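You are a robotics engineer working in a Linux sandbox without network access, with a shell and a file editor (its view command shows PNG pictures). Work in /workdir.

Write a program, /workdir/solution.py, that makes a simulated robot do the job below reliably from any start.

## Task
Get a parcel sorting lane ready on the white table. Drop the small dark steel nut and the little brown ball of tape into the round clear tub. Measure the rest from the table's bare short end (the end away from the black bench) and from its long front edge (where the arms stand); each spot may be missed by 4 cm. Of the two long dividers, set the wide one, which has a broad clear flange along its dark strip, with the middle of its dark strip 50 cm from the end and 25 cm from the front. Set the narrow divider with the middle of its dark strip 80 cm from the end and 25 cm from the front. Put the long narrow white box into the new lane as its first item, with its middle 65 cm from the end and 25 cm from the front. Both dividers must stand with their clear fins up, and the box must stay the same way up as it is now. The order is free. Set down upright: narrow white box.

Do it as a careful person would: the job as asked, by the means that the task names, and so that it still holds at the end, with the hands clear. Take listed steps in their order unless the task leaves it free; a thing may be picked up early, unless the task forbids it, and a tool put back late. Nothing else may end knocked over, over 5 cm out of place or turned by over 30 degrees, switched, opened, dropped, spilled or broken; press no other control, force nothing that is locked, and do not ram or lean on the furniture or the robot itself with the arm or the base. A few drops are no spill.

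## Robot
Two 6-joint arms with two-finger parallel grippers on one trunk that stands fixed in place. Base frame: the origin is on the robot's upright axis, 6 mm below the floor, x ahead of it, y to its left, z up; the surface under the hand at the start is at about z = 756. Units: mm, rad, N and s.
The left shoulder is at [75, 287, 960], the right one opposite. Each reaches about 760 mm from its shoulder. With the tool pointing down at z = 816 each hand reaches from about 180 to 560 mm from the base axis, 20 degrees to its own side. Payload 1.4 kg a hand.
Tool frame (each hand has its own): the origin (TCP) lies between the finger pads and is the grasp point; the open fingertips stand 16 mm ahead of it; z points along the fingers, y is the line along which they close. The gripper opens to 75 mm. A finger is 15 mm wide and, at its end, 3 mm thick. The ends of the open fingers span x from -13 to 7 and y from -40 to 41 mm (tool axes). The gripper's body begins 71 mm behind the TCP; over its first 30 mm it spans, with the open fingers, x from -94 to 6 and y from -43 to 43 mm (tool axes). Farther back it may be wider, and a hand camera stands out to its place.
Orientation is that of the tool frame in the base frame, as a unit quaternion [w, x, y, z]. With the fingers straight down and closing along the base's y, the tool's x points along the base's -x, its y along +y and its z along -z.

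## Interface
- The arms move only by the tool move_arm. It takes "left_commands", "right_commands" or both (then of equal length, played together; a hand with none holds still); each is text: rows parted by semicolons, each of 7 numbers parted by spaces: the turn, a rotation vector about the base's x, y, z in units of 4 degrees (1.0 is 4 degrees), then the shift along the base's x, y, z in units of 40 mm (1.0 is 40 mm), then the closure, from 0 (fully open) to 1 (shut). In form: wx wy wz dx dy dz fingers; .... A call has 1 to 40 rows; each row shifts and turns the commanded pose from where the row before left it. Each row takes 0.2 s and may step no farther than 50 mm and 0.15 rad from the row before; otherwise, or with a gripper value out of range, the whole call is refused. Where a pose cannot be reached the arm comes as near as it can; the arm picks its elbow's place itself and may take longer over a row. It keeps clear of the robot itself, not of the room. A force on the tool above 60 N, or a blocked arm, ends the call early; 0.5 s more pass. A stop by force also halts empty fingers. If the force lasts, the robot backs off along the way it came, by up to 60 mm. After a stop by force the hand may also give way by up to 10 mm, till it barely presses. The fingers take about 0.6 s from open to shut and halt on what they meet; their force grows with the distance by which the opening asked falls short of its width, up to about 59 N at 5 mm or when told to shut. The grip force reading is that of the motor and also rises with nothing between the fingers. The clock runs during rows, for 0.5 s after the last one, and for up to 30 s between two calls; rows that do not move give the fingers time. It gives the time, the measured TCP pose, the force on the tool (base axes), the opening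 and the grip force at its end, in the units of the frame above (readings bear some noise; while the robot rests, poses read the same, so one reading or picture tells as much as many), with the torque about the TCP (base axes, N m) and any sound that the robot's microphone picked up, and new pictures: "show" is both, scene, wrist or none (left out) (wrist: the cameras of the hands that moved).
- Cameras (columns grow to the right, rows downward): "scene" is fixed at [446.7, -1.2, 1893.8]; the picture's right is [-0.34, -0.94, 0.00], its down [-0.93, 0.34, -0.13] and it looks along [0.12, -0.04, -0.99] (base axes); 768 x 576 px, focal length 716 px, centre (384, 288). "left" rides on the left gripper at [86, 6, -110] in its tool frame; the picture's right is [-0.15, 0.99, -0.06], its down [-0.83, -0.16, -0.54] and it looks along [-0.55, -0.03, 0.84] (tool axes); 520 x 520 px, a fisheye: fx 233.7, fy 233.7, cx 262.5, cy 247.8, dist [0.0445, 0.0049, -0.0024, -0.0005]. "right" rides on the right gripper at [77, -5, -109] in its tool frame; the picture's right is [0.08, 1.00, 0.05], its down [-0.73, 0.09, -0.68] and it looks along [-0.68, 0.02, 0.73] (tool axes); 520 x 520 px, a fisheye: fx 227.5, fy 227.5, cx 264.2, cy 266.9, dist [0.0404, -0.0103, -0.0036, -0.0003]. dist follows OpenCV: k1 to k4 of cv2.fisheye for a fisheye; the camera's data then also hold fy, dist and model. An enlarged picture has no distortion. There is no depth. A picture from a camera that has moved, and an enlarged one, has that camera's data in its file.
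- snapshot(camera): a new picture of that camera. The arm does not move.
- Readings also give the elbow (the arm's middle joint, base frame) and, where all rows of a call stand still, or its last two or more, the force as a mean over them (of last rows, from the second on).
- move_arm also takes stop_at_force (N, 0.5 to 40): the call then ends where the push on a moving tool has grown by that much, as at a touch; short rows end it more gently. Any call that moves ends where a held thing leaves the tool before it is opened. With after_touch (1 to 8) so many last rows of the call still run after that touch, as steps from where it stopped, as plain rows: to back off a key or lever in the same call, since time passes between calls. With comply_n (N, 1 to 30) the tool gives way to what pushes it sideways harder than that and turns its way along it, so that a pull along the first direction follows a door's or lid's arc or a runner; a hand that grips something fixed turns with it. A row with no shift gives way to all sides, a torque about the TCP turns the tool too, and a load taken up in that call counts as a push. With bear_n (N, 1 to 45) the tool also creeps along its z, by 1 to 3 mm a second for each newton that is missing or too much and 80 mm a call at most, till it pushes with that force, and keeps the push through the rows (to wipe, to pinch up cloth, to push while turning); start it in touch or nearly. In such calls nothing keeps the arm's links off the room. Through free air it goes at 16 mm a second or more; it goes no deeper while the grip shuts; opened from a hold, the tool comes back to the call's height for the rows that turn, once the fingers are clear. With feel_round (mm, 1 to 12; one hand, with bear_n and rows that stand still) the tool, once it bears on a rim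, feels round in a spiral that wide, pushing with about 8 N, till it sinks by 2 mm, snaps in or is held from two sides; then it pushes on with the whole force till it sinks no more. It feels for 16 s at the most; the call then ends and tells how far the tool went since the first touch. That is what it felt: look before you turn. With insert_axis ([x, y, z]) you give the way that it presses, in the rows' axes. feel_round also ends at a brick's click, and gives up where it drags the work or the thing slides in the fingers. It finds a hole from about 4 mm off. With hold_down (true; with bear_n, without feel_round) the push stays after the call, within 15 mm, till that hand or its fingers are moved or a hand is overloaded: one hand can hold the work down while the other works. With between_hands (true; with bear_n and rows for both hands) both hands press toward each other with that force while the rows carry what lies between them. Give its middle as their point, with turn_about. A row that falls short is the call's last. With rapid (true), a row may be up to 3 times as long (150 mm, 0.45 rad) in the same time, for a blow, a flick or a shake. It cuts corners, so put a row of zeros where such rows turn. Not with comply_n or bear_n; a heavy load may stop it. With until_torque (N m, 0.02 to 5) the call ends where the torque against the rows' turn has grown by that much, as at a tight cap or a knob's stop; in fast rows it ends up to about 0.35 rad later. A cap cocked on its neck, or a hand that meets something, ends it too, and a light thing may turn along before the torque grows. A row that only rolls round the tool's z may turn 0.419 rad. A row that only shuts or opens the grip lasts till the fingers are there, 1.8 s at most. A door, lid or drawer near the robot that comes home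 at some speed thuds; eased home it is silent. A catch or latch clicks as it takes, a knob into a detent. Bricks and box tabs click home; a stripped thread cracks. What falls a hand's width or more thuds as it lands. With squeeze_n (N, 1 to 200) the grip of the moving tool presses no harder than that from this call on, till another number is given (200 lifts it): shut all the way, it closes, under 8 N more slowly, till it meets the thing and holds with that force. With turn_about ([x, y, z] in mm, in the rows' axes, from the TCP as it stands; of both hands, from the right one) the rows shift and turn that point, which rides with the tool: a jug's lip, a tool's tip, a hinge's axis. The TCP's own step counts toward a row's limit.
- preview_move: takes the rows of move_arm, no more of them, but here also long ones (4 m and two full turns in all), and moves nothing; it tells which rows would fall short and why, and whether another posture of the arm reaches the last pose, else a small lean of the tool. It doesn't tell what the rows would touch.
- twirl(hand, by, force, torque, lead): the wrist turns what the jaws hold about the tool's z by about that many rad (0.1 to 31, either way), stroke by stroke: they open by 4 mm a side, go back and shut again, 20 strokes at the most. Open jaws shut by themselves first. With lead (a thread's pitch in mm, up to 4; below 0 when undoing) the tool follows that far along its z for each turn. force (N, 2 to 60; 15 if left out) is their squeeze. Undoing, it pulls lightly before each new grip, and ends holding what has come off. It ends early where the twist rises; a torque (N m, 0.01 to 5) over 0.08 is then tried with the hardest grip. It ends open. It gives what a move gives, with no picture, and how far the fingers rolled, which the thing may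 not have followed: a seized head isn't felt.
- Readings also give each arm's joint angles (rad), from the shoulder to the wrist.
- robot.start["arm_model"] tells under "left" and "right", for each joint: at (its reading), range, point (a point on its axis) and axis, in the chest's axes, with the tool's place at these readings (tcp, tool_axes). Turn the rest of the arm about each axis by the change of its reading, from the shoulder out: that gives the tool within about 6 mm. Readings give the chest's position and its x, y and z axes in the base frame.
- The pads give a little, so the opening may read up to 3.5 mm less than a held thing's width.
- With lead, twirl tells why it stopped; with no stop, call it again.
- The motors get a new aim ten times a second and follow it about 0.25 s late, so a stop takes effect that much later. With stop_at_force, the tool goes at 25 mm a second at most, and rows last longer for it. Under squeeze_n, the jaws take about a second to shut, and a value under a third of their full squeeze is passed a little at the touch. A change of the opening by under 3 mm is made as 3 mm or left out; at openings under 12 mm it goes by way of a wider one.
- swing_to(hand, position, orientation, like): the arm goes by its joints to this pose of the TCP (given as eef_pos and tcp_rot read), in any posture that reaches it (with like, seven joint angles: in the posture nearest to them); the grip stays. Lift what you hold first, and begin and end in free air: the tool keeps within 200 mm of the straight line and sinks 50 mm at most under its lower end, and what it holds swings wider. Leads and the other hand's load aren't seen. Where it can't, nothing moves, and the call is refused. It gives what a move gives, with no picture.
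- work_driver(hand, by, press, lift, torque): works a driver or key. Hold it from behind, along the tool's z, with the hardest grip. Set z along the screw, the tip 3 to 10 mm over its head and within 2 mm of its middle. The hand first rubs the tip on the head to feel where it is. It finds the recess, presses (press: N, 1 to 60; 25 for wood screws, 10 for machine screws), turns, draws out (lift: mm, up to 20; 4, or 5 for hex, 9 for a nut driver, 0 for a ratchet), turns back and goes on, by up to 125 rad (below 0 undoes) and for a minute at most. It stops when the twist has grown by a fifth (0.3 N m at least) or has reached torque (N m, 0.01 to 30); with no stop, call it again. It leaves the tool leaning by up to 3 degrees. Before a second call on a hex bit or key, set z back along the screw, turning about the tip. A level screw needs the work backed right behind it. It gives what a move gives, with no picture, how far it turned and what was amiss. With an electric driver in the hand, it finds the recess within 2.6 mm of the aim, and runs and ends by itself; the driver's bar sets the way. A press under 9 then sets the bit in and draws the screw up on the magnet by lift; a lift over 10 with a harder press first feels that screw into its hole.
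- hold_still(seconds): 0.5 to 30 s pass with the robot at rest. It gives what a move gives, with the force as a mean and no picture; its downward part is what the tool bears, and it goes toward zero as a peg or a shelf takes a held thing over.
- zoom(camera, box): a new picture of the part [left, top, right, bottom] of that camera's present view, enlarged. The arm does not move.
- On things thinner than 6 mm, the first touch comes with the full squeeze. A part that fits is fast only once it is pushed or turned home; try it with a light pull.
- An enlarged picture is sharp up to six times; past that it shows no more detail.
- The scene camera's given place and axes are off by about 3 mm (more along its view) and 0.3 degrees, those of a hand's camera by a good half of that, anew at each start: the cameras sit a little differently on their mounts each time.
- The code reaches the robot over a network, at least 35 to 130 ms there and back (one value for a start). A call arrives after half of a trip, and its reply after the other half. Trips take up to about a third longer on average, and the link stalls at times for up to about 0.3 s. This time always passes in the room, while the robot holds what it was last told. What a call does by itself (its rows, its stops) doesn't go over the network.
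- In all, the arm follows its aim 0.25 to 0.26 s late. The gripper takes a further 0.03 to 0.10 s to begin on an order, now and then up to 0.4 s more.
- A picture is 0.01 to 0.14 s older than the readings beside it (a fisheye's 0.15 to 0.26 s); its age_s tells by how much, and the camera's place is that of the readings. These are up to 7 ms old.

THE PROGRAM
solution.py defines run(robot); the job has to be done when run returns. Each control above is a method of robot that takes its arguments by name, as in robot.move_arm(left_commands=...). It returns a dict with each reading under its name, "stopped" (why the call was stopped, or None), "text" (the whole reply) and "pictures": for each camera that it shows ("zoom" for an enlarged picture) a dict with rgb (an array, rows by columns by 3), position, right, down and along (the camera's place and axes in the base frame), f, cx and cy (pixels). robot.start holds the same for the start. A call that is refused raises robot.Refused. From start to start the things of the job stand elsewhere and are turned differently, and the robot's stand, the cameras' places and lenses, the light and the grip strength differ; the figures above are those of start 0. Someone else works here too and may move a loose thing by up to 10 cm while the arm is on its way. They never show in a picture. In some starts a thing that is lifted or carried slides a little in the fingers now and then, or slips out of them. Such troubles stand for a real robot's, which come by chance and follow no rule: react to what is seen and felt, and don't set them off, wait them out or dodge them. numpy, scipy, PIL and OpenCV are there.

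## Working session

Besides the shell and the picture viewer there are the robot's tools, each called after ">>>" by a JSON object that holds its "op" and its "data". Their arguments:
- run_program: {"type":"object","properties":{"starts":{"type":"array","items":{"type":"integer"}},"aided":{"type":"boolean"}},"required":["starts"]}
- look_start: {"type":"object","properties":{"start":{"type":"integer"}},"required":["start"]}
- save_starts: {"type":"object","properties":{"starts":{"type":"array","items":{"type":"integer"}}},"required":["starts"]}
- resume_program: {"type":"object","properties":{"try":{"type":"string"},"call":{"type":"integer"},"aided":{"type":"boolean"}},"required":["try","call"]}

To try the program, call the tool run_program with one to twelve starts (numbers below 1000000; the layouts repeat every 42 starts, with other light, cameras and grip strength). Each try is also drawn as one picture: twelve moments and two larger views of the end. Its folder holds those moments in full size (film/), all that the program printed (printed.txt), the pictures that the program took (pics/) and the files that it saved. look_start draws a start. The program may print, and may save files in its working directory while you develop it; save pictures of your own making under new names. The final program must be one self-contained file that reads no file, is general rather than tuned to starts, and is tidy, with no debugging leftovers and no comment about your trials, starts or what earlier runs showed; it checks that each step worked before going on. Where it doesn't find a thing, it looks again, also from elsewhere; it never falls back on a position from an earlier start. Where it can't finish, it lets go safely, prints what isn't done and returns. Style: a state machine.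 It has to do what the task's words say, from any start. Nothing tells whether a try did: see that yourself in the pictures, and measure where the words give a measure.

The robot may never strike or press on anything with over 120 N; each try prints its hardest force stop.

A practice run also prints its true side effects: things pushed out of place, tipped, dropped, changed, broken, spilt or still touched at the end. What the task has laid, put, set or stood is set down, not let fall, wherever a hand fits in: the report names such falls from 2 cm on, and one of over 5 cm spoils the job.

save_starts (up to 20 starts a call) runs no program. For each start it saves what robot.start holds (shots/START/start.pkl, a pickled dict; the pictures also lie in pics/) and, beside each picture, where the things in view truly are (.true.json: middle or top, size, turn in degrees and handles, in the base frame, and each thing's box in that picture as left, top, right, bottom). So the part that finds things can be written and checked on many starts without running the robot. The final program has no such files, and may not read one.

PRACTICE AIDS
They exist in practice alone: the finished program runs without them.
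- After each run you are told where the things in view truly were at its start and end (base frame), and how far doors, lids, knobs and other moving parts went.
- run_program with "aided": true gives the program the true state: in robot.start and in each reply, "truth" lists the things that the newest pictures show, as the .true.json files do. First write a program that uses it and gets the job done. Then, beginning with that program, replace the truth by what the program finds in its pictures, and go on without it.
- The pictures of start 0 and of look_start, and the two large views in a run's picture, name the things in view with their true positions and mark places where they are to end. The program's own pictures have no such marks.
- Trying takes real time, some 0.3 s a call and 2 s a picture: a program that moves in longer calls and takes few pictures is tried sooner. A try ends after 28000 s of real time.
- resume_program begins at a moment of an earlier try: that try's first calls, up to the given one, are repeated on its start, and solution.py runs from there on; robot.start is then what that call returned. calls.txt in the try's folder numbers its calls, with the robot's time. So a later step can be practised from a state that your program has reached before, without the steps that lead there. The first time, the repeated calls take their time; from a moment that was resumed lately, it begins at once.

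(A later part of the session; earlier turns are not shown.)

```bash
cd /workdir && ls && wc -l src/*.py solution.py && cat build.sh && cat sm.sh
```

```text
a.log
b.log
build.sh
clean.py
debug.py
ed.py
fake.py
lib0.py
mont.py
old014.py
ortho.py
pics
runs
score.py
shots
sm.sh
solution.py
src
src_010
src_014
start0
t1.py
t10.py
t11.py
t12.py
t13.py
t14.py
t15.py
t16.py
t17.py
t18.py
t19.py
t2.py
t20.py
t21.py
t22.py
t23.py
t24.py
t3.py
t4.py
t5.py
t6.py
t7.py
t8.py
t9.py
tab.py
view
vw.py
wr1.py
wr2.py
wr3.py
   208 src/1_head.py
   490 src/2_vision.py
   309 src/3_robot.py
   285 src/4_planning.py
   494 src/5_job.py
  1834 solution.py
  3620 total
cat src/[0-9]_*.py > clean.py; if [ "$1" = final ]; then cp clean.py solution.py; else cat clean.py debug.py > solution.py; fi
# short log: sm.sh RUN_start [pattern]
grep -E "^ (plan|survey)|^>> [A-Z]{4}|${2:-XXXX}" runs/${1/_/_start}/log.txt | sed -E "s/ tub:.*//; s/stopped in.*hand.:|; the comm.*//g; s/\.([] ])/\1/g; s/ +/ /g; s/'//g" | cut -c1-150
```

```bash
cd /workdir && cat src/1_head.py src/2_vision.py
```

```text
"""Get a parcel sorting lane ready.

The job runs as a state machine (class Job).  The scene camera finds the table's
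edges and the things on it, a hand's camera guides each grasp, and everything is
surveyed again after each step.  Lengths are in mm, angles in rad, forces in N.
"""
from dataclasses import dataclass, replace
from enum import Enum, auto
from itertools import chain, product

import cv2
import numpy as np
from scipy.ndimage import gaussian_filter1d, grey_closing, maximum_filter1d
from scipy.ndimage import shift as shift_image
from scipy.optimize import least_squares
from scipy.sparse import coo_matrix
from scipy.sparse.csgraph import dijkstra
from scipy.spatial.transform import Rotation

NUT, WAD, TUB = "steel nut", "ball of tape", "tub"
WIDE, NARROW, BOX = "wide divider", "narrow divider", "white box"

# Where the things go: (from the bare end, from the front edge).
SPOTS = {WIDE: (500.0, 250.0), BOX: (650.0, 250.0), NARROW: (800.0, 250.0)}
ALLOWED_MISS = 40.0

# Rough shapes (length, width, height) that the pictures refine.  A divider's
# width is that of its dark strip; its fin and clear flange lie beside that.
SHAPES = {NUT: (15, 15, 7), WAD: (30, 26, 22), TUB: (148, 148, 76),
          WIDE: (398, 60, 47), NARROW: (398, 52, 47), BOX: (200, 62, 85)}
FLANGE = {WIDE: 56.0, NARROW: 9.0}
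FIN_GAP = {WIDE: 8.0, NARROW: 4.0}
STRIP_TOP = 2.0
TUB_TAPER = 0.78
TABLE_DEPTH = 700.0
WORK_LENGTH = 1260.0        # how far from the bare end things are looked for
TABLE_HEIGHT_GUESS = 750.0

# The plate under the shoulders: lowest and highest corner.
PLATE = np.array([[-70.0, -427.0, 818.0], [172.0, 427.0, 872.0]])

UP = np.array([0.0, 0.0, 1.0])
DEG = np.pi / 180


# ---------------------------------------------------------------- geometry

def norm(v):
    return np.linalg.norm(v, axis=-1)


def unit(v):
    return v / (norm(v)[..., None] + 1e-12)


def dot(a, b):
    return (a * b).sum(-1)


def wrap(angle, period=2 * np.pi):
    return (angle + period / 2) % period - period / 2


def turned(yaw, ahead, left=0.0, up=0.0):
    """The vector (ahead, left, up), turned about the vertical by yaw."""
    c, s = np.cos(yaw), np.sin(yaw)
    return np.stack(np.broadcast_arrays(c * ahead - s * left, s * ahead + c * left, up), -1)


def rotation(vector):
    return Rotation.from_rotvec(vector).as_matrix()


def rotation_vector(matrix):
    return Rotation.from_matrix(matrix).as_rotvec()


def joined(edge_sets):
    return tuple(np.concatenate(part) for part in zip(*edge_sets))


@dataclass
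class Table:
    corner: np.ndarray      # on the top, where the front edge meets the bare end
    yaw: float              # from the front edge inward
    depth: float = TABLE_DEPTH
    end_found: bool = False     # till then, the corner is anywhere on the front edge

    def point(self, from_end, from_front, height=0.0):
        return self.corner + turned(self.yaw, from_front, from_end, height)

    def measure(self, point):
        """(from the bare end, from the front edge)"""
        offset = point - self.corner
        return np.stack([offset @ turned(self.yaw, 0, 1), offset @ turned(self.yaw, 1)], -1)

    def middle(self, height=0.0):
        """Of the part that is worked on."""
        from_end = WORK_LENGTH / 2 if self.end_found else self.measure(np.zeros(3))[0]
        return self.point(from_end, 300, height)

    def bears(self, point):
        from_end, from_front = self.measure(point)
        along = 0 < from_end < WORK_LENGTH or not self.end_found
        return along and 10 < from_front < self.depth - 100

    def edges(self):
        """Its edges before the robot, like Thing.edges."""
        first = self.measure(self.middle())[0] - WORK_LENGTH / 2
        along, inward = first + np.arange(10, WORK_LENGTH, 15.0), np.arange(10, 550, 15.0)
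        sides = [(self.point(along, 0), turned(self.yaw, 0 * along, -1)),
                 (self.point(along, self.depth), turned(self.yaw, 0 * along, 1)),
                 (self.point(0, inward), turned(self.yaw, 1, 0 * inward))]
        return joined(sides if self.end_found else sides[:2])


@dataclass
class Thing:
    """A thing that stands on the table.  A divider has its fin on its right."""
    name: str
    centre: np.ndarray      # of its foot
    yaw: float              # of its length
    length: float
    width: float
    height: float
    hollow: bool = False    # only its wall counts as its body

    def point(self, ahead=0.0, left=0.0, up=0.0):
        return self.centre + turned(self.yaw, ahead, left, up)

    def local(self, points):
        """The points as (ahead, left, up) of its centre."""
        return (points - self.centre) @ rotation(self.yaw * UP)

    def moved(self, dx, dy, dz=0.0, turn=0.0):
        return replace(self, centre=self.centre + [dx, dy, dz], yaw=self.yaw + turn)

    def edges(self):
        """What a camera sees of its outline: points, and tangents with the brighter side left."""
        if self.name == TUB:
            angles = np.arange(0, 360, 6) * DEG
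            return (self.centre + turned(angles, self.width / 2, 0, self.height),
                    turned(angles, 0, -1))
        ahead, left, heading = rectangle(self.length, self.width, inset=5.0)
        if self.name == BOX:
            return self.point(ahead, left, self.height), turned(self.yaw + heading, 1)
        if self.name in FLANGE:
            # The fin often lies across the strip's right edge, so that edge counts less.
            kept = (heading > 0) | (np.arange(len(ahead)) % 3 == 0)
            ahead, left, heading = ahead[kept], left[kept], heading[kept]
        return self.point(ahead, left, STRIP_TOP), turned(self.yaw + heading, -1)

    def edges_from(self, eye):
        """Its edges as they show to a camera close by."""
        points, tangents = self.edges()
        if self.name == TUB:
            # Where the wall shows from outside, that side of the rim is the darker one.
            flare = (1 - TUB_TAPER) * self.width / 2 / self.height
            outward = np.cross(UP, tangents) - flare * UP
            return points, tangents * np.sign(dot(points - eye, outward))[:, None]
        if self.name != BOX:
            return points, tangents
        ahead, left, _ = self.local(eye)
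        heights = self.height - np.arange(6, 55, 8.0)
        edge_sets = [(points, tangents)]
        for end, side in product((1, -1), repeat=2):
            end_shows, side_shows = end * ahead > self.length / 2, side * left > self.width / 2
            if end_shows != side_shows:
                corner = self.point(end * self.length / 2, side * self.width / 2, heights)
                edge_sets.append((corner, 0 * corner + UP * end * side * (1 if end_shows else -1)))
        return joined(edge_sets)

    def footprint(self):
        """Points round its foot, as (ahead, left) of its centre."""
        flange = FLANGE.get(self.name, 0.0)
        ahead, left, _ = rectangle(self.length, self.width + flange)
        return ahead, left - flange / 2

    def distance(self, points):
        """How far the points are from its body."""
        ahead, left, up = np.moveaxis(self.local(points), -1, 0)
        if self.name in (TUB, NUT, WAD):
            foot = TUB_TAPER if self.name == TUB else 1.0
            radius = self.length / 2 * np.interp(up, [0, self.height], [foot, 1])
            beside = np.hypot(ahead, left) - radius
        else:
            flange = FLANGE.get(self.name, 0.0)
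            beside = corner_distance(abs(ahead) - self.length / 2,
                                     abs(left + flange / 2) - (self.width + flange) / 2)
        return corner_distance(abs(beside) if self.hollow else beside, up - self.height)


def corner_distance(a, b):
    """Signed distance from the quadrant where both a and b are negative."""
    return np.hypot(np.maximum(a, 0), np.maximum(b, 0)) + np.minimum(np.maximum(a, b), 0)


def rectangle(length, width, inset=0.0):
    """Points anticlockwise round a rectangle: ahead, left, and the heading of their side."""
    corners = np.array([[-1, -1], [1, -1], [1, 1], [-1, 1], [-1, -1]]) * [length / 2, width / 2]
    rows = []
    for side in range(4):
        a, b = corners[side], corners[side + 1]
        margin = unit(b - a) * inset
        points = np.linspace(a + margin, b - margin, 10 if side % 2 else 32)
        rows.append(np.c_[points, np.full(len(points), side * np.pi / 2)])
    return np.vstack(rows).T


# ---------------------------------------------------------------- pictures

# Weights on log(red, green, blue).
BRIGHT = np.array([1, 1, 1]) / 3
WARM = np.array([0.5, 0.5, -1.0])
ORANGE = np.array([1.0, 0.0, -1.0])
TABLE_TONE = 0.5 * BRIGHT - 1.5 * WARM
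CARD_TONE = BRIGHT + 2 * WARM
CLOSE_CARD_TONES = np.column_stack([3 * WARM, BRIGHT])
TONES = {BOX: CARD_TONE, TUB: BRIGHT + WARM}
SHADOW_CONTRAST = 0.32      # a small thing's edge is sharper than this, a shadow's softer


class View:
    """A picture with its camera.  What is hidden or outside it reads as NaN."""

    def __init__(self, picture):
        self.origin = np.array(picture["position"], float)
        self.axes = np.column_stack([picture[key] for key in ("right", "down", "along")])
        self.focal = np.array([picture["f"], picture.get("fy", picture["f"])])
        self.middle = np.array([picture["cx"], picture["cy"]])
        self.fisheye = picture["dist"] if picture.get("model") == "fisheye" else None
        self.log = np.log(picture["rgb"].astype(np.float32) + 8)
        self.hidden = np.zeros(self.log.shape[:2], np.uint8)
        if self.fisheye is not None:
            self.hidden += 1
            cv2.circle(self.hidden, tuple(map(int, self.middle)), int(1.05 * self.focal[0]), 0, -1)

    def project(self, points):
        local = (points - self.origin) @ self.axes
        aside = norm(local[..., :2]) + 1e-9
        angle = np.minimum(np.arctan2(aside, local[..., 2]), 1.5)
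        if self.fisheye is None:
            radius = np.tan(angle)
        else:
            radius = angle * np.polyval([*self.fisheye[::-1], 1], angle ** 2)
        return self.middle + self.focal * local[..., :2] * (radius / aside)[..., None]

    def hide(self, points, margin=0.0):
        """Hide the convex body round these points, grown by a margin."""
        ball = unit(np.array([p for p in product((-1, 0, 1), repeat=3) if any(p)]))
        grown = np.asarray(points)[:, None] + margin * ball
        pixels = self.project(grown.reshape(-1, 3)).round().astype(np.int32)
        cv2.fillConvexPoly(self.hidden, cv2.convexHull(pixels), 1)

    def layer(self, tone, blur=0.6):
        image = cv2.GaussianBlur(self.log @ tone.astype(np.float32), (0, 0), blur)
        image[self.hidden > 0] = np.nan
        return image

    def sample(self, tone, points, blur=0.6):
        return read_pixels(self.layer(tone, blur), self.project(points))


def read_pixels(image, pixels):
    return cv2.remap(image, pixels.astype(np.float32), None, cv2.INTER_LINEAR,
                     borderMode=cv2.BORDER_CONSTANT, borderValue=float("nan"))


def patch(centre, yaw, length, width, step):
    """A level grid of points round a centre; its rows run along yaw."""
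    ahead = np.arange(-length / 2, length / 2 + 0.01, step)
    left = np.arange(-width / 2, width / 2 + 0.01, step)
    return centre + turned(yaw, ahead[None, :], left[:, None])


def smooth(image, size):
    """Gaussian blur that leaves NaN out."""
    known = np.isfinite(image).astype(np.float32)
    total = cv2.GaussianBlur(np.nan_to_num(image), (0, 0), size)
    return total / np.maximum(cv2.GaussianBlur(known, (0, 0), size), 1e-4)


def sharp_rise(values):
    """How much the values step up from row to row; a soft slope, as of a shadow, counts little."""
    def rise(gap):
        return np.roll(values, -gap, 0) - np.roll(values, gap, 0)

    return 1.5 * rise(1) - 0.5 * rise(3)


def edge_normals(view, points, tangents):
    """Where edge points fall in the picture, and the way to their brighter side."""
    pixels = view.project(points)
    along = unit(view.project(points + tangents) - pixels)
    return pixels, np.stack([along[..., 1], -along[..., 0]], -1)


def step_strength(image, difference):
    """Of an image with two tones, the second counts whichever way it steps."""
    if image.ndim == 2:
        return difference
    return 0.12 * (np.tanh(difference[..., 0] / 0.12) + np.tanh(abs(difference[..., 1]) / 0.12))


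def edge_contrast(view, image, edges, gap):
    pixels, normals = edge_normals(view, *edges)
    bright, dark = read_pixels(image, np.stack([pixels + gap * normals, pixels - gap * normals]))
    return step_strength(image, bright - dark)


def best_guesses(view, tone, model, guesses, blur, count=1):
    """The parameter sets whose modelled edges show best in the picture."""
    image = view.layer(tone, blur)
    guesses = np.array(list(guesses), float)
    scores = [np.nansum(np.tanh(edge_contrast(view, image, model(guess), 1.5 * blur) / 0.25))
              for guess in guesses]
    return guesses[np.argsort(scores)[::-1][:count]]


def trace_edges(view, image, edges, reach):
    """The strongest edge within reach (pixels) of each modelled point."""
    pixels, normals = edge_normals(view, *edges)
    offsets = np.arange(-reach - 1, reach + 1.01, 0.25)
    lines = pixels[:, None] + offsets[:, None] * normals[:, None]
    along = normals[:, None, ::-1] * [1, -1]
    profile = np.mean([read_pixels(image, lines + step * along) for step in (-3, 0, 3)], axis=0)
    rise = step_strength(image, profile[:, 8:] - profile[:, :-8])
    seen = np.isfinite(rise).all(1)
    rise = gaussian_filter1d(np.nan_to_num(rise), 2, mode="nearest")
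    peak = rise.argmax(1)
    found = seen & (rise.max(1) > 0.025) & (peak > 0) & (peak < rise.shape[1] - 1)
    return pixels + offsets[peak + 4, None] * normals, normals, seen, found


@dataclass
class Fit:
    values: np.ndarray
    seen: np.ndarray        # per modelled point: in view
    matched: np.ndarray     # per modelled point: on an edge of the picture

    @property
    def support(self):
        return self.matched.sum() / max(self.seen.sum(), 1)


def fit_edges(view, tone, model, start, spread, reaches=(5, 3, 2), blur=0.7):
    """Fit the parameters of model(values) -> edges; spread says how far from zero they may lie."""
    image = view.layer(tone, blur)
    values, spread = np.array(start, float), np.array(spread, float)
    for reach in reaches:
        targets, normals, seen, found = trace_edges(view, image, model(values), reach)

        def misses(x):
            return dot(view.project(model(x)[0]) - targets, normals)

        def residuals(x):
            miss = misses(x)[found]
            return np.r_[miss / np.sqrt(1 + abs(miss) / (0.2 * reach)), x / spread]

        values = least_squares(residuals, values, x_scale=spread).x
    return Fit(values, seen, found & (abs(misses(values)) < 0.6 * reaches[-1]))


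# ---------------------------------------------------------------- finding things

def find_long_edges(view, height):
< truncated lines 367-410 >
...rage(along[rows + 14], weights=np.nanmedian(drop[rows], axis=1))
    return replace(table, corner=table.point(end, 0), end_found=True)


def find_rectangles(view, table, tone, shape, slack, contrast, count):
    """The likeliest (centre, yaw) of a level rectangle that is brighter than its surround."""
    length, width, height = shape
    step = 2.5
    points = patch(table.middle(height), table.yaw, 1900, 1900, step)
    image = view.sample(tone, points)
    from_front = table.measure(points)[..., 1]
    image[(from_front < -120) | (from_front > TABLE_DEPTH + 30)] = np.nan
    size = len(image)
    half = [round(width / 2 / step), round(length / 2 / step)]
    found = []
    for turn in np.arange(0, 180, 800 / length):
        matrix = cv2.getRotationMatrix2D(((size - 1) / 2,) * 2, turn, 1)
        level = cv2.warpAffine(image, matrix, (size, size), borderValue=float("nan"))
        sides = []
        for axis, sign in product((0, 1), (1, -1)):
            fall = sign * (np.roll(level, 1, axis) - np.roll(level, -1, axis))
            edge = np.nan_to_num(np.clip(fall / contrast, -0.5, 1), nan=0.3)
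            window = (2 * half[1] - 1, 1) if axis == 0 else (1, 2 * half[0] - 1)
            play = (2 * slack[0] + 1, 1) if axis == 0 else (1, 2 * slack[1] + 1)
            edge = cv2.dilate(cv2.blur(edge, window), np.ones(play, np.uint8))
            sides.append(np.roll(edge, -sign * half[axis], axis))
        score = (sides[0] + sides[1] + 2 * np.minimum(sides[0], sides[1])
                 + 0.7 * (sides[2] + sides[3]))
        for _ in range(3):
            _, value, _, (column, row) = cv2.minMaxLoc(score)
            yaw = table.yaw + turn * DEG
            offset = (np.array([column, row]) - (size - 1) / 2) * step
            found.append((value, points[size // 2, size // 2] + turned(yaw, *offset), yaw))
            cv2.ellipse(score, (column, row), (2 * half[1], half[0]), 0, 0, 360, -9, -1)
    chosen = []
    for _, centre, yaw in sorted(found, key=lambda item: -item[0]):
        if all(abs((centre - other) @ turned(other_yaw, 0, 1)) > 15 or norm(centre - other) > 60
               or abs(wrap(yaw - other_yaw, np.pi)) > 0.3 for other, other_yaw in chosen):
            chosen.append((centre, yaw))
    return [(centre - height * UP, yaw) for centre, yaw in chosen[:count]]


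def fit_outline(view, thing, reaches=(4, 2.5, 2)):
    """Fit a thing's place, turn, length and width."""
    def shaped(x):
        length, width = thing.length + x[3], thing.width + x[4]
        return replace(thing.moved(x[0], x[1], turn=x[2]),
                       length=width if thing.name == TUB else length, width=width)

    sizes = {WIDE: (2, 0.1), NARROW: (2, 0.1), BOX: (15, 8)}.get(thing.name, (1, 8))
    fit = fit_edges(view, TONES.get(thing.name, BRIGHT), lambda x: shaped(x).edges(),
                    np.zeros(5), [15, 15, 0.1, *sizes], reaches)
    return shaped(fit.values), fit


def middle_value(values):
    values = values[np.isfinite(values)]
    return float(np.median(values)) if len(values) else 0.0


def top_tone(view, tone, thing, height):
    """The tone of a thing's top, against that of the table round it."""
    top = patch(thing.point(up=height), thing.yaw, 0.7 * thing.length, 0.6 * thing.width, 4)
    around = patch(thing.centre, thing.yaw, 300, 500, 10)
    return middle_value(view.sample(tone, top)) - middle_value(view.sample(tone, around))


def centre_along(view, strip):
    """The strip, slid to where its sides show; a lamp's glare can hide its ends."""
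    step = 2.0
    along = np.arange(-strip.length, strip.length, step)[:, None]
    values = view.sample(BRIGHT, strip.point(along, np.array([-1, 0, 1]) * (strip.width / 2 + 4)))
    contrast = abs(np.diff(values)).min(1)
    present = grey_closing(np.nan_to_num(np.minimum(contrast / 0.15, 1), nan=1), 9)
    cover = np.convolve(present, np.ones(round(strip.length / step)), "same") * step
    return replace(strip, centre=strip.point(along[np.argmax(cover - 0.3 * abs(along[:, 0])), 0]))


def find_strips(view, table):
    """The dividers' dark strips, two at most."""
    length, width, height = np.mean([SHAPES[WIDE], SHAPES[NARROW]], axis=0)
    strips = []
    for centre, yaw in find_rectangles(view, table, -BRIGHT, (length, width, STRIP_TOP),
                                       (1, 1), 0.25, 8):
        strip, _ = fit_outline(view, Thing("strip", centre, yaw, length, width, height))
        strip, fit = fit_outline(view, centre_along(view, strip))
        darkness = -top_tone(view, BRIGHT, strip, STRIP_TOP)
        if (fit.support > 0.5 and fit.seen.mean() > 0.4 and darkness > 0.2
                and 40 < strip.width < 70 and table.bears(strip.centre)):
            strips.append((fit.matched.mean() + darkness, strip))
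    chosen = []
    for _, strip in sorted(strips, key=lambda item: -item[0]):
        if all(other.distance(strip.point(np.linspace(-150, 150, 7))).min() > 5
               for other in chosen):
            chosen.append(strip)
    return chosen[:2]


def profile_beside(view, strip, gaps, height):
    """The brightness at these distances from a strip's right edge, against that at the last."""
    along = np.linspace(-0.45, 0.45, 60)[:, None] * strip.length
    values = view.sample(BRIGHT, strip.point(along, -strip.width / 2 - gaps, height), blur=0.4)
    return np.array([middle_value(column - values[:, -1]) for column in values.T])


def flange_evidence(view, strip):
    """How much an even grey band, as broad as the wide flange, shows on a strip's right."""
    band = -profile_beside(view, strip, FLANGE[WIDE] + np.array([-26, -19, -12, -5, 6]), STRIP_TOP)
    return band[:-1].min() if band.max() < 0.25 else 0.0


def fin_evidence(view, strip):
    """How plainly a fin's pale top and a narrow flange show on a strip's right."""
    offsets = np.arange(-7, 7.1, 0.5)
    top = profile_beside(view, strip, FIN_GAP[NARROW] + offsets, strip.height)
    foot = profile_beside(view, strip, FLANGE[NARROW] + offsets, STRIP_TOP)
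    if foot[6] < -0.35:
        return 0.0
    return (top[7:-7] - np.maximum(top[:-14], top[14:])).max() + (foot[12:] - foot[:-12]).max()


def both_ways(strip, name):
    """The two dividers that a strip may belong to: with the fin on either side of it."""
    for yaw in (strip.yaw, strip.yaw + np.pi):
        inward = (strip.width - SHAPES[name][1]) / 2
        yield Thing(name, strip.centre + turned(yaw, 0, inward), yaw, *SHAPES[name])


def find_dividers(view, table):
    """Both dividers, told apart by the broad flange; or none."""
    strips = find_strips(view, table)
    if len(strips) < 2:
        return []
    pairs = []
    for strip, other in (strips, strips[::-1]):
        for wide in both_ways(strip, WIDE):
            rim = wide.point(np.linspace(-190, 190, 20), -wide.width / 2 - FLANGE[WIDE])
            gaps = other.distance(rim)
            evidence = max(flange_evidence(view, wide), 0.05 * (np.median(gaps) < 20))
            pairs.append((evidence + 0.002 * strip.width - (gaps.min() < -5), wide, other))
    _, wide, other = max(pairs, key=lambda pair: pair[0])
    toward, away = sorted(both_ways(other, NARROW),
                          key=lambda narrow: wide.distance(narrow.point(0, -30)))
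    return [wide, away if fin_evidence(view, away) > 0.1 else toward]


def find_box(view, table, others):
    best_score, best = 0.0, None
    for centre, yaw in find_rectangles(view, table, CARD_TONE, SHAPES[BOX], (1, 4), 0.12, 8):
        box, fit = fit_outline(view, Thing(BOX, centre, yaw, *SHAPES[BOX]), (6, 4, 2.5, 2))
        creamy = 0.012 < top_tone(view, WARM, box, box.height) < 0.15   # the table is greyer
        if (fit.support < 0.6 or fit.seen.mean() < 0.5 or not 49 < box.width < 74
                or not creamy or not table.bears(box.centre)
                or any(other.distance(box.centre) < 5 for other in others)):
            continue
        score = fit.matched.mean() ** 3 * min(top_tone(view, CARD_TONE, box, box.height), 0.2)
        if score > best_score:
            best_score, best = score, box
    return best


def find_tub(view, table, others):
    step, height = 3.0, SHAPES[TUB][2]
    points = patch(table.middle(height), table.yaw, TABLE_DEPTH + 100, WORK_LENGTH + 100, step)
    image = view.sample(TONES[TUB], points, blur=0.8)
    slopes = np.nan_to_num(np.gradient(image))
    slopes = slopes / np.maximum(np.hypot(*slopes), 0.04)
    offsets = np.mgrid[-32:33, -32:33] * step
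    radii = np.hypot(*offsets) + 1e-6
    found = []
    for radius in np.arange(63, 88, 3.0):
        ring = np.exp(-((radius - radii) / 3) ** 2)
        score = sum(cv2.filter2D(slope, -1, ring * offset / radii / ring.sum())
                    for slope, offset in zip(slopes, offsets))
        _, value, _, (column, row) = cv2.minMaxLoc(score)
        found.append((value, radius, points[row, column] - height * UP))
    for _, radius, centre in sorted(found, key=lambda item: -item[0])[:3]:
        guess = Thing(TUB, centre, 0.0, 2 * radius, 2 * radius, height)
        tub, fit = fit_outline(view, guess, (2, 2))
        if (fit.support > 0.5 and fit.seen.mean() > 0.45
                and all(other.distance(tub.centre) > 35 for other in others)):
            return tub
    return None


def find_small(view, table, name, others):
    """The nut or the ball of tape, anywhere on the table but at the other things; or None."""
    step = 1.5
    points = patch(table.middle(), table.yaw, TABLE_DEPTH - 80, WORK_LENGTH, step)
    length, _, height = SHAPES[name]
    raised = points + height / 2 * UP
    orange = view.sample(ORANGE, raised)
    image = orange if name == WAD else -view.sample(BRIGHT, raised)
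    core = np.where(np.isfinite(image), smooth(image, length / 5 / step), np.inf)
    ring = np.sort([shift_image(core, turned(angle, 1.15 * length / step)[:2], order=0, cval=np.inf)
                    for angle in np.arange(0, 360, 22.5) * DEG], axis=0)
    score = np.nan_to_num(core, posinf=-9) - ring[-2 if name == NUT else -6]
    if name == NUT:
        score -= np.maximum(smooth(orange, 6 / step) - smooth(orange, 30 / step) - 0.1, 0) * 3
    for other in others:
        score[other.distance(points) < 5] = 0
    best = np.unravel_index(np.argmax(score), score.shape)
    if score[best] < 0.3:
        return None
    return Thing(name, points[best], 0.0, *SHAPES[name])


def find_spot(view, thing, reach):
    """The nut or the ball of tape, as seen within reach of where it should be; or None."""
    middle = thing.point(up=thing.height / 2)
    across = unit(np.cross(middle - view.origin, UP))
    upward = unit(np.cross(across, middle - view.origin))
    offsets = np.arange(-reach - thing.length, reach + thing.length, 1.0)
    points = middle + offsets[:, None] * across + offsets[:, None, None] * upward
    rays = points - view.origin
    places = view.origin + rays * (middle[2] - view.origin[2]) / np.minimum(rays[..., 2:], -1)
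    places[..., 2] = thing.centre[2]
    orange, dark = (view.sample(tone, points, blur=1.0) for tone in (ORANGE, -BRIGHT))
    orange, dark = orange - middle_value(orange), dark - middle_value(dark)
    image = np.nan_to_num(orange if thing.name == WAD else dark * (orange < 0.25))
    # The tone of its body: that of a patch larger than the nut's hole.
    body = np.sort(image[norm(places - thing.centre) < reach + 5])[-60:][0]
    mask = image > max(0.25, body * (0.4 if thing.name == WAD else 0.63))
    mask = cv2.morphologyEx(mask.astype(np.uint8), cv2.MORPH_CLOSE, np.ones((5, 5), np.uint8))
    spots = []
    for outline in cv2.findContours(mask, cv2.RETR_EXTERNAL, cv2.CHAIN_APPROX_NONE)[0]:
        (column, row), sides, _ = cv2.minAreaRect(outline)
        narrow, long = np.sort(sides) / thing.length
        gap = cv2.distanceTransform(cv2.fillPoly(np.ones_like(mask), [outline], 0), cv2.DIST_L2, 3)
        contrast = middle_value(image[gap == 0]) - middle_value(image[abs(gap - 4) < 1])
        offset = norm(points[round(row), round(column)] - middle)
        if 0.4 < narrow < 1.6 and long < 2.4 and offset < reach and contrast > SHADOW_CONTRAST:
            spots.append((offset, round(row), round(column)))
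    return replace(thing, centre=places[min(spots)[1:]]) if spots else None


def find_along(view, thing, reach):
    """A divider, the box or the tub, slid by no more than reach along its length; or None."""
    shifts = [turned(thing.yaw, *shift)
              for shift in product(range(-reach, reach + 1, 4), range(-12, 13, 4))]
    shift = best_guesses(view, TONES.get(thing.name, BRIGHT), lambda x: thing.moved(*x).edges(),
                         shifts, 1.2)[0]
    found, fit = fit_outline(view, thing.moved(*shift))
    if thing.name in FLANGE:
        found, fit = fit_outline(view, centre_along(view, found))
    ends = abs(found.edges()[1] @ turned(found.yaw, 1)) < 0.5
    if thing.name == BOX and fit.matched[ends].sum() < 0.3 * fit.seen[ends].sum():
        return None
    return found if fit.support > 0.55 and abs(found.length - thing.length) < 12 else None


def find_again(view, thing):
    """A thing near where it is thought to be: as it shows, as it was if hidden, or None if gone."""
    if thing.name in (NUT, WAD):
        hidden = np.isnan(view.sample(BRIGHT, patch(thing.centre, 0.0, 40, 40, 5))).any()
        return thing if hidden else find_spot(view, thing, 15)
    hidden_part = np.isnan(view.sample(BRIGHT, thing.edges()[0][None])).mean()
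    if hidden_part > 0.5:
        return thing
    return find_along(view, thing, 120 if thing.name == BOX and hidden_part < 0.1 else 12)


def find_close(view, thing):
    """A divider, the box or the tub in a close picture, near where it should be; or None."""
    tone = TONES.get(thing.name, BRIGHT)
    across, turns = range(-24, 25, 3), np.array([-3, 0, 3]) * DEG
    along, spread = [0], [1, 15, 3, 0.05, 0.1]
    if thing.name == BOX:
        thing = replace(thing, width=thing.width + 2)   # from afar, its rounded folds don't show
        tone, along, spread = CLOSE_CARD_TONES, range(-24, 25, 4), [10, 15, 5, 0.05, 1.5]
    elif thing.name == TUB:
        along = across = range(-32, 33, 4)
        turns, spread = [0], [15, 15, 5, 0.001, 1.5]
    points, tangents = thing.edges_from(view.origin)
    ahead, left, up = thing.local(points).T

    def shaped(x):
        return replace(thing.moved(*turned(thing.yaw, *x[:3]), x[3]), width=thing.width + x[4])

    def model(x):
        return shaped(x).point(ahead, left * (1 + x[4] / thing.width), up), tangents

    guesses = product(along, across, (-7, 0, 7), turns, [0])
    fit = max((fit_edges(view, tone, model, guess, spread, (7, 4, 3), blur=1.0)
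               for guess in best_guesses(view, tone, model, guesses, 2.0, 5)),
              key=lambda fit: fit.matched.sum())
    found = shaped(fit.values)
    too_pale = thing.name in FLANGE and top_tone(view, BRIGHT, found, STRIP_TOP) > -0.3
    return None if too_pale or fit.support < 0.5 or fit.matched.sum() < 14 else found
```

```bash
cd /workdir && cat src/3_robot.py && sed -n 155,205p src/2_vision.py
```

```text
# ---------------------------------------------------------------- the robot

FULL_OPENING = 75.0
TIP_AHEAD = 16.0
TIP_CORNER = np.array([5.5, 0.0, 15.4])     # where a fingertip ends, to the hand's camera
TRAVEL_HEIGHT = 190.0       # of the tool over the table
HOVER = 55.0                # of the tool over a grasp
LIGHT_PUSH, SURE_PUSH, HARD_PUSH = 4.5, 7.0, 11.0   # the joints' friction can read as a light one


class Setback(Exception):
    """A step did not go as it should."""


class Slip(Setback):
    """The fingers closed in on the way."""


def tool_frame(heading, lean=0.0, roll=0.0):
    """Fingers down, closing across the heading; lean swings them ahead, roll to the left."""
    upright = Rotation.from_euler("xy", [0, np.pi - lean])
    columns = (Rotation.from_euler("x", roll) * upright).as_matrix().T
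    return np.stack([turned(heading, *column) for column in columns], -1)


def drawn_back(position, frame, rise=HOVER):
    """The pose, drawn back along the fingers till it is so much higher."""
    return position + frame[:, 2] * rise / frame[2, 2], frame


def hand_balls(opening):
    """Balls (x, y, z, radius) in the tool frame that fill out fingers, body, camera and wrist."""
    half = opening / 2
    one_side = [(-3, half, 8, 8), (-12, half + 4, -22, 16), (-8, half + 12, -56, 16),
                (-58, half + 12, -62, 16), (-18, 25, -95, 25), (-72, 25, -95, 25)]
    return np.array(one_side + [(x, -y, z, r) for x, y, z, r in one_side]
                    + [(40, 0, -115, 22), (84, 0, -120, 30), (-44, 0, -170, 45)], float)


class Hand:
    """One arm.  Its poses are true ones: the readings, put right by what the cameras found.

    The joints are soft, so every move is given as a step from where the tool is
    measured to be; repeating a move takes out what sag and friction have left.
    """

    def __init__(self, robot, side, readings):
        self.robot, self.side, self.readings = robot, side, readings
        self.sign = 1 if side == "left" else -1
        self.shoulder = np.array([60.0, 300.0 * self.sign, readings["chest position"][2]])
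        self.usual_shift = np.zeros(3)      # true place less read place
        self.shift = np.zeros(3)            # the same, where the hand works now
        self.wrist_errors = np.zeros(3)     # of pitch, yaw and roll
        self.camera_shifts = []             # of the camera on its bracket, as measured so far
        self.asked_opening = FULL_OPENING

    def reading(self, name):
        return np.array(self.readings[f"{self.side}_{name}"], float)

    @property
    def opening(self):
        return float(self.reading("grip_width"))

    @property
    def push(self):
        """How hard the tool presses down."""
        return self.reading("force")[2]

    @property
    def read_frame(self):
        return Rotation.from_quat(np.roll(self.reading("tcp_rot"), -1)).as_matrix()

    @property
    def position(self):
        return self.reading("eef_pos") + self.shift

    @property
    def frame(self):
        axes = self.wrist_axes(self.position, self.read_frame)
        return rotation(axes @ self.wrist_errors) @ self.read_frame

    def lowest_tip(self):
        """The height of the fingertips' lowest corner."""
        corners = list(product((-7, 7), (-self.opening / 2, self.opening / 2), [TIP_AHEAD]))
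        return self.position[2] + (corners @ self.frame[2]).min()

    def azimuth(self, position):
        offset = position - self.shoulder
        return np.arctan2(offset[..., 1], offset[..., 0])

    def wrist(self, position, frame):
        return position - frame @ [44.0, 0.0, 166.2]

    def wrist_axes(self, position, frame):
        pitch = turned(self.azimuth(self.wrist(position, frame)), 0, 1)
        return np.stack([pitch, unit(np.cross(pitch, frame[..., 2])), frame[..., 2]], -1)

    def as_read(self, position, frame):
        error = self.wrist_axes(position, frame) @ self.wrist_errors
        return position - self.shift, rotation(-error) @ frame

    def slack(self, position, frame):
        """How far these poses are from the arm's limits; a joint's degree counts as 3 mm."""
        position, frame = self.as_read(position, frame)
        pitch_axis, yaw_axis, roll_axis = np.moveaxis(self.wrist_axes(position, frame), -1, 0)
        outward, link = np.cross(pitch_axis, UP), np.cross(yaw_axis, pitch_axis)
        span = self.wrist(position, frame) - 74 * link - self.shoulder - 20 * outward
        upper, fore = 264.0, 252.3
        bend = np.arccos(np.clip((norm(span) ** 2 - upper ** 2 - fore ** 2)
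                                 / (2 * upper * fore), -1, 1))
        shoulder = (np.arctan2(dot(span, outward), span[..., 2])
                    - np.arctan2(fore * np.sin(bend), upper + fore * np.cos(bend)))
        pitch = wrap(np.arctan2(dot(link, outward), link[..., 2]) - shoulder - bend - 0.24)
        yaw = np.arcsin(np.clip(dot(roll_axis, pitch_axis), -1, 1))
        roll = np.arccos(np.clip(dot(yaw_axis, frame[..., 0]), -1, 1))
        joints = np.min([1.536 - abs(pitch), 1.2 - abs(yaw), 2.059 - roll, 2.5 - bend], axis=0)
        return np.min([upper + fore - 1 - norm(span), dot(span, outward) - 110,
                       3 * joints / DEG], axis=0)

    def eased(self, position, frame):
        """A pose in free air, drawn in or leant outward as far as the arm needs."""
        draws, leans = np.array(list(product(range(0, 100, 8), range(0, 32, 4))), float).T
        azimuth = self.azimuth(position)
        positions = position - turned(azimuth, draws)
        frames = rotation(turned(azimuth, 0, -leans * DEG)) @ frame
        lack = np.maximum(8 - self.slack(positions, frames), 0)
        best = np.argmin(20 * lack + draws + 6 * leans)
        return positions[best], frames[best]

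    def send(self, steps, **options):
        closure = 1 - self.asked_opening / FULL_OPENING
        rows = [" ".join(f"{value:.5f}" for value in (*turn / (4 * DEG), *shift / 40, closure))
                for turn, shift in steps]
        for first in range(0, len(rows), 40):
            options[f"{self.side}_commands"] = "; ".join(rows[first:first + 40])
            reply = self.robot.move_arm(**options)
            self.readings.update(reply)
            if reply["stopped"]:
                kind = Slip if "left the tool" in reply["stopped"] else Setback
                raise kind(f"the {self.side} arm was {reply['stopped']}")

    def follow(self, poses, pace=25.0):
        """Move through the poses, at most pace mm a row."""
        steps = []
        position, frame = self.reading("eef_pos"), self.read_frame
        for pose in poses:
            next_position, next_frame = self.as_read(*pose)
            turn, shift = rotation_vector(next_frame @ frame.T), next_position - position
            count = int(max(norm(shift), 320 * norm(turn)) / pace) + 1
            steps += [(turn / count, shift / count)] * count
            position, frame = next_position, next_frame
        self.send(steps + [np.zeros((2, 3))])

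    def nudge(self, shift, pace=10.0):
        count = int(norm(shift) / pace) + 1
        self.send([(np.zeros(3), shift / count)] * count + [np.zeros((2, 3))])

    def settle(self, position, frame, across=3.0, within=5.0, tries=4, pace=20.0):
        """Move to a pose till it is met, most closely along the fingers' closing line."""
        for _ in range(tries):
            self.follow([(position, frame)], pace)
            miss = position - self.position
            met = (abs(miss @ frame[:, 1]) < across and norm(miss) < within
                   and norm(rotation_vector(frame @ self.frame.T)) < 2.5 * DEG)
            if met or self.push > HARD_PUSH:
                break

    def travel(self, position, frame, height):
        """Rise to a height, swing round the shoulder, and stop there, over the position."""
        start = self.eased(np.r_[self.position[:2], max(self.position[2], height)], self.frame)
        end = self.eased(np.r_[position[:2], max(position[2], height)], frame)
        if self.position[2] < height - 30:
            self.follow([start], 30)
        first, last = self.azimuth(start[0]), self.azimuth(end[0])
        back = rotation((first - last) * UP)
        shift = back @ (end[0] - self.shoulder) - (start[0] - self.shoulder)
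        level = tool_frame(first)
        tilts = [rotation_vector(start[1] @ level.T), rotation_vector(back @ end[1] @ level.T)]
        poses = []
        for part in np.linspace(0, 1, 9)[1:]:
            swing = rotation(part * (last - first) * UP)
            tilt = rotation((1 - part) * tilts[0] + part * tilts[1])
            reach = swing @ (start[0] - self.shoulder + part * shift)
            poses.append(self.eased(self.shoulder + reach, swing @ tilt @ level))
        self.follow(poses, 45)

    def reach_in(self, position, frame, across):
        """Go down along the fingers to a pose; slowly while more than so far off that line."""
        unloaded, step = self.push, 6.0
        for _ in range(16):
            rise = self.position[2] - position[2] - step
            self.follow([drawn_back(position, frame, rise if rise > 4 else 0)], 8)
            if self.push > max(unloaded + 8, SURE_PUSH):
                break
            if self.position[2] < position[2] + 6:
                return
            aside = abs((position - self.position) @ frame[:, 1])
            step = np.interp(aside, [across, 2 * across], [12, 3])
        raise Setback("the fingers do not get down far enough")

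    def touch_down(self, height):
        """Go down by small steps till the tool, or what it holds, rests: at about that height.

        Friction alone can hold the arm for a step or two, so an early stall has to last longer.
        """
        pressed = 0.0
        while True:
            before = self.position[2]
            low = before < height + 2
            stalled = pressed >= (9 if low or self.push > HARD_PUSH else 18)
            if stalled or (low and self.push > SURE_PUSH):
                break
            if before < height - 25:
                raise Setback("there is nothing to rest on")
            self.nudge(-5 * UP)
            sunk = before - self.position[2]
            pressed = 5 - sunk + (pressed if sunk < 2 else 0)
        self.nudge((pressed + 1) * UP)

    def unload(self):
        """Ease off till the tool hardly presses down; else the arm would spring once it is free."""
        for _ in range(8):
            if self.push < LIGHT_PUSH:
                break
            self.nudge(min(self.push, 15) * UP)

    def set_fingers(self, opening, squeeze=200):
        self.asked_opening = min(opening, FULL_OPENING)
        self.send([np.zeros((2, 3))] * 3, squeeze_n=squeeze)

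    def look(self):
        """A picture from this hand's camera, with the hand itself masked."""
        view = View(self.robot.snapshot(camera=self.side)["pictures"][self.side])
        position, frame = self.position, self.frame
        correction = frame @ self.read_frame.T
        view.origin = position + correction @ (view.origin - self.reading("eef_pos"))
        view.axes = correction @ view.axes
        if self.opening > FULL_OPENING - 5:
            self.camera_shifts += self.measure_camera_shifts(view)
        view.origin += frame @ np.median(self.camera_shifts or [np.zeros(3)], axis=0)
        depths = np.linspace(TIP_AHEAD, -75, 8)
        backs, thicknesses = np.linspace(-10, -85, 8), np.linspace(3, 34, 8)
        for sign in (1, -1):
            finger = [(x, sign * (self.opening / 2 + y), z)
                      for z, back, thickness in zip(depths, backs, thicknesses)
                      for x, y in product((7, back), (0, thickness))]
            view.hide(position + np.array(finger) @ frame.T, 3)
        body = np.array(list(product((-94, 6), range(-75, 76, 25), (-66, -200))))
        view.hide(position + body @ frame.T, 3)
        return view

    def measure_camera_shifts(self, view):
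        """How far the camera sits off its given place, by each open finger's inner edge and tip."""
        position, frame = self.position, self.frame
        edge = np.linspace([-12, self.opening / 2, 8], [-36, self.opening / 2, -22], 12)

        def model(x):
            sides = [(edge + [0, x[1], 0]) * [1, sign, 1] - [0, x[0], 0] for sign in (1, -1)]
            return joined([(position + side @ frame.T, sign * np.gradient(side, axis=0) @ frame.T)
                           for side, sign in zip(sides, (-1, 1))])

        fit = fit_edges(view, BRIGHT, model, [0, 0], [3, 3], (9, 4, 3))
        if fit.support < 0.9:
            return []
        sideways, spread = np.array([0.0, 1.0, 0.0]), self.opening / 2 + fit.values[1]
        shift = fit.values[0] * sideways
        outward = unit(np.cross(sideways, TIP_CORNER - (view.origin - position) @ frame))
        offsets = np.arange(-7, 7.1, 0.25)[:, None, None] * outward
        shifts = []
        for sign in (1, -1):
            tip = TIP_CORNER - shift + sign * (spread + np.arange(0, 4, 0.5))[:, None] * sideways
            darkest = view.sample(BRIGHT, position + (tip + offsets) @ frame.T).min(1)
            shifts.append(shift - offsets[4 + np.argmax(darkest[8:] - darkest[:-8]), 0])
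        return shifts

    def reading_errors(self, view, edges):
        """The wrist's errors and the shift, from a picture of edges at known places; or None."""
        position, axes = self.position, self.wrist_axes(self.position, self.frame)
        _, apart = np.unique(view.project(edges[0]) // 10, axis=0, return_index=True)
        points, tangents = edges[0][apart], edges[1][apart]
        tone = BRIGHT - 0.5 * WARM

        def model(x):
            turn = rotation(axes @ x[:3])
            return position + (points - position - x[3:]) @ turn, tangents @ turn

        def best_fit(guesses):
            return max((fit_edges(view, tone, model, guess, [0.1] * 3 + [6] * 3, (12, 7, 4, 2.5))
                        for guess in guesses), key=lambda fit: fit.matched.sum() * fit.support)

        turns = [(*turn, 0, 0, 0) for turn in product(np.arange(-10, 11, 2) * DEG, repeat=3)]
        fit = best_fit(best_guesses(view, tone, model, turns, 3.0, 5))
        # A tilt about the table under the hand hardly shows, so try several.
        below = (points[:, 2].min() - position[2]) * UP
        tilts = np.array(list(product((-3, 0, 3), (-6, -3, 0, 3, 6), [0]))) * DEG
        fit = best_fit(fit.values + np.c_[tilts, np.cross(below, tilts @ axes.T)])
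        return fit.values if fit.support > 0.65 and fit.matched.sum() >= 40 else None

    def hide_in(self, view):
        """Mask this arm in another camera's picture."""
        position, frame, elbow = self.position, self.frame, self.reading("elbow")
        wrist = position - frame @ [44, 0, 240]
        view.hide([self.shoulder - 60 * UP, elbow], 62)
        view.hide([elbow, wrist, (elbow + wrist) / 2 + 40 * UP], 62)
        view.hide([wrist, position - frame @ [44, 0, 150]], 102)
        for *centre, radius in hand_balls(self.opening):
            view.hide([position + frame @ centre, position - frame @ [20, 0, 130]], radius + 18)

# ---------------------------------------------------------------- finding things

def find_long_edges(view, height):
    """The table, by its front and back edge; or None."""
    step = 3.0
    inward, along = np.arange(0, 1400, step), np.arange(-1100, 1100, 12.0)
    images = view.layer(TABLE_TONE), -view.layer(BRIGHT)
    depth, play = round(TABLE_DEPTH / step), round(40 / step)
    best = (0, 0, 0, 0)
    for yaw in np.arange(-65, 65.1, 0.5) * DEG:
        pixels = view.project(turned(yaw, inward[:, None], along, height))
        front, back = (np.nansum(np.clip(sharp_rise(read_pixels(image, pixels)) / 0.1, -0.5, 1), 1)
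                       for image in images)
        near = np.argmax(front + 2 * np.roll(maximum_filter1d(back, 2 * play + 1), -depth)
                         - 1000 * (inward > 600))
        far = near + depth - play + np.argmax(back[near + depth - play:near + depth + play + 1])
        best = max(best, (front[near] + back[far], yaw, inward[near], inward[far]))
    score, yaw, near, far = best
    if score < 30:
        return None

    def edge(turn, distance, sign):
        return turned(yaw + turn, distance, along, height), turned(yaw + turn, 0 * along, sign)

    turn, far = fit_edges(view, BRIGHT, lambda x: edge(x[0], far + x[1], 1),
                          [0, 0], [0.02, 10]).values + [0, far]
    turn, near = fit_edges(view, TABLE_TONE, lambda x: edge(turn + x[0], near + x[1], -1),
                           [0, 0], [0.001, 10]).values + [turn, near]
    return Table(turned(yaw + turn, near, 0, height), yaw + turn, far - near)


def find_bare_end(view, table, start):
    """Walk along the table from start to where its top ends; the table with its corner there."""
    step = 2.0
    along, inward = np.arange(start, start - 1000, -step), np.arange(15, TABLE_DEPTH - 100, 5.0)
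    values = view.sample(BRIGHT, table.point(along[:, None], inward))

    def fall(gap):
        return np.roll(values, gap, 0) - np.roll(values, -gap, 0)

    drop = np.minimum(fall(3), np.fmin(fall(7), fall(14)))[14:-14]
    seen, falling = np.isfinite(drop).sum(1), (drop > 0.08).sum(1)
    rows = np.flatnonzero((falling >= 20) & (falling > 0.7 * seen))
    if not len(rows):
        return None
    rows = rows[rows < rows[0] + 8]
    end = np.average(along[rows + 14], weights=np.nanmedian(drop[rows], axis=1))
    return replace(table, corner=table.point(end, 0), end_found=True)
```

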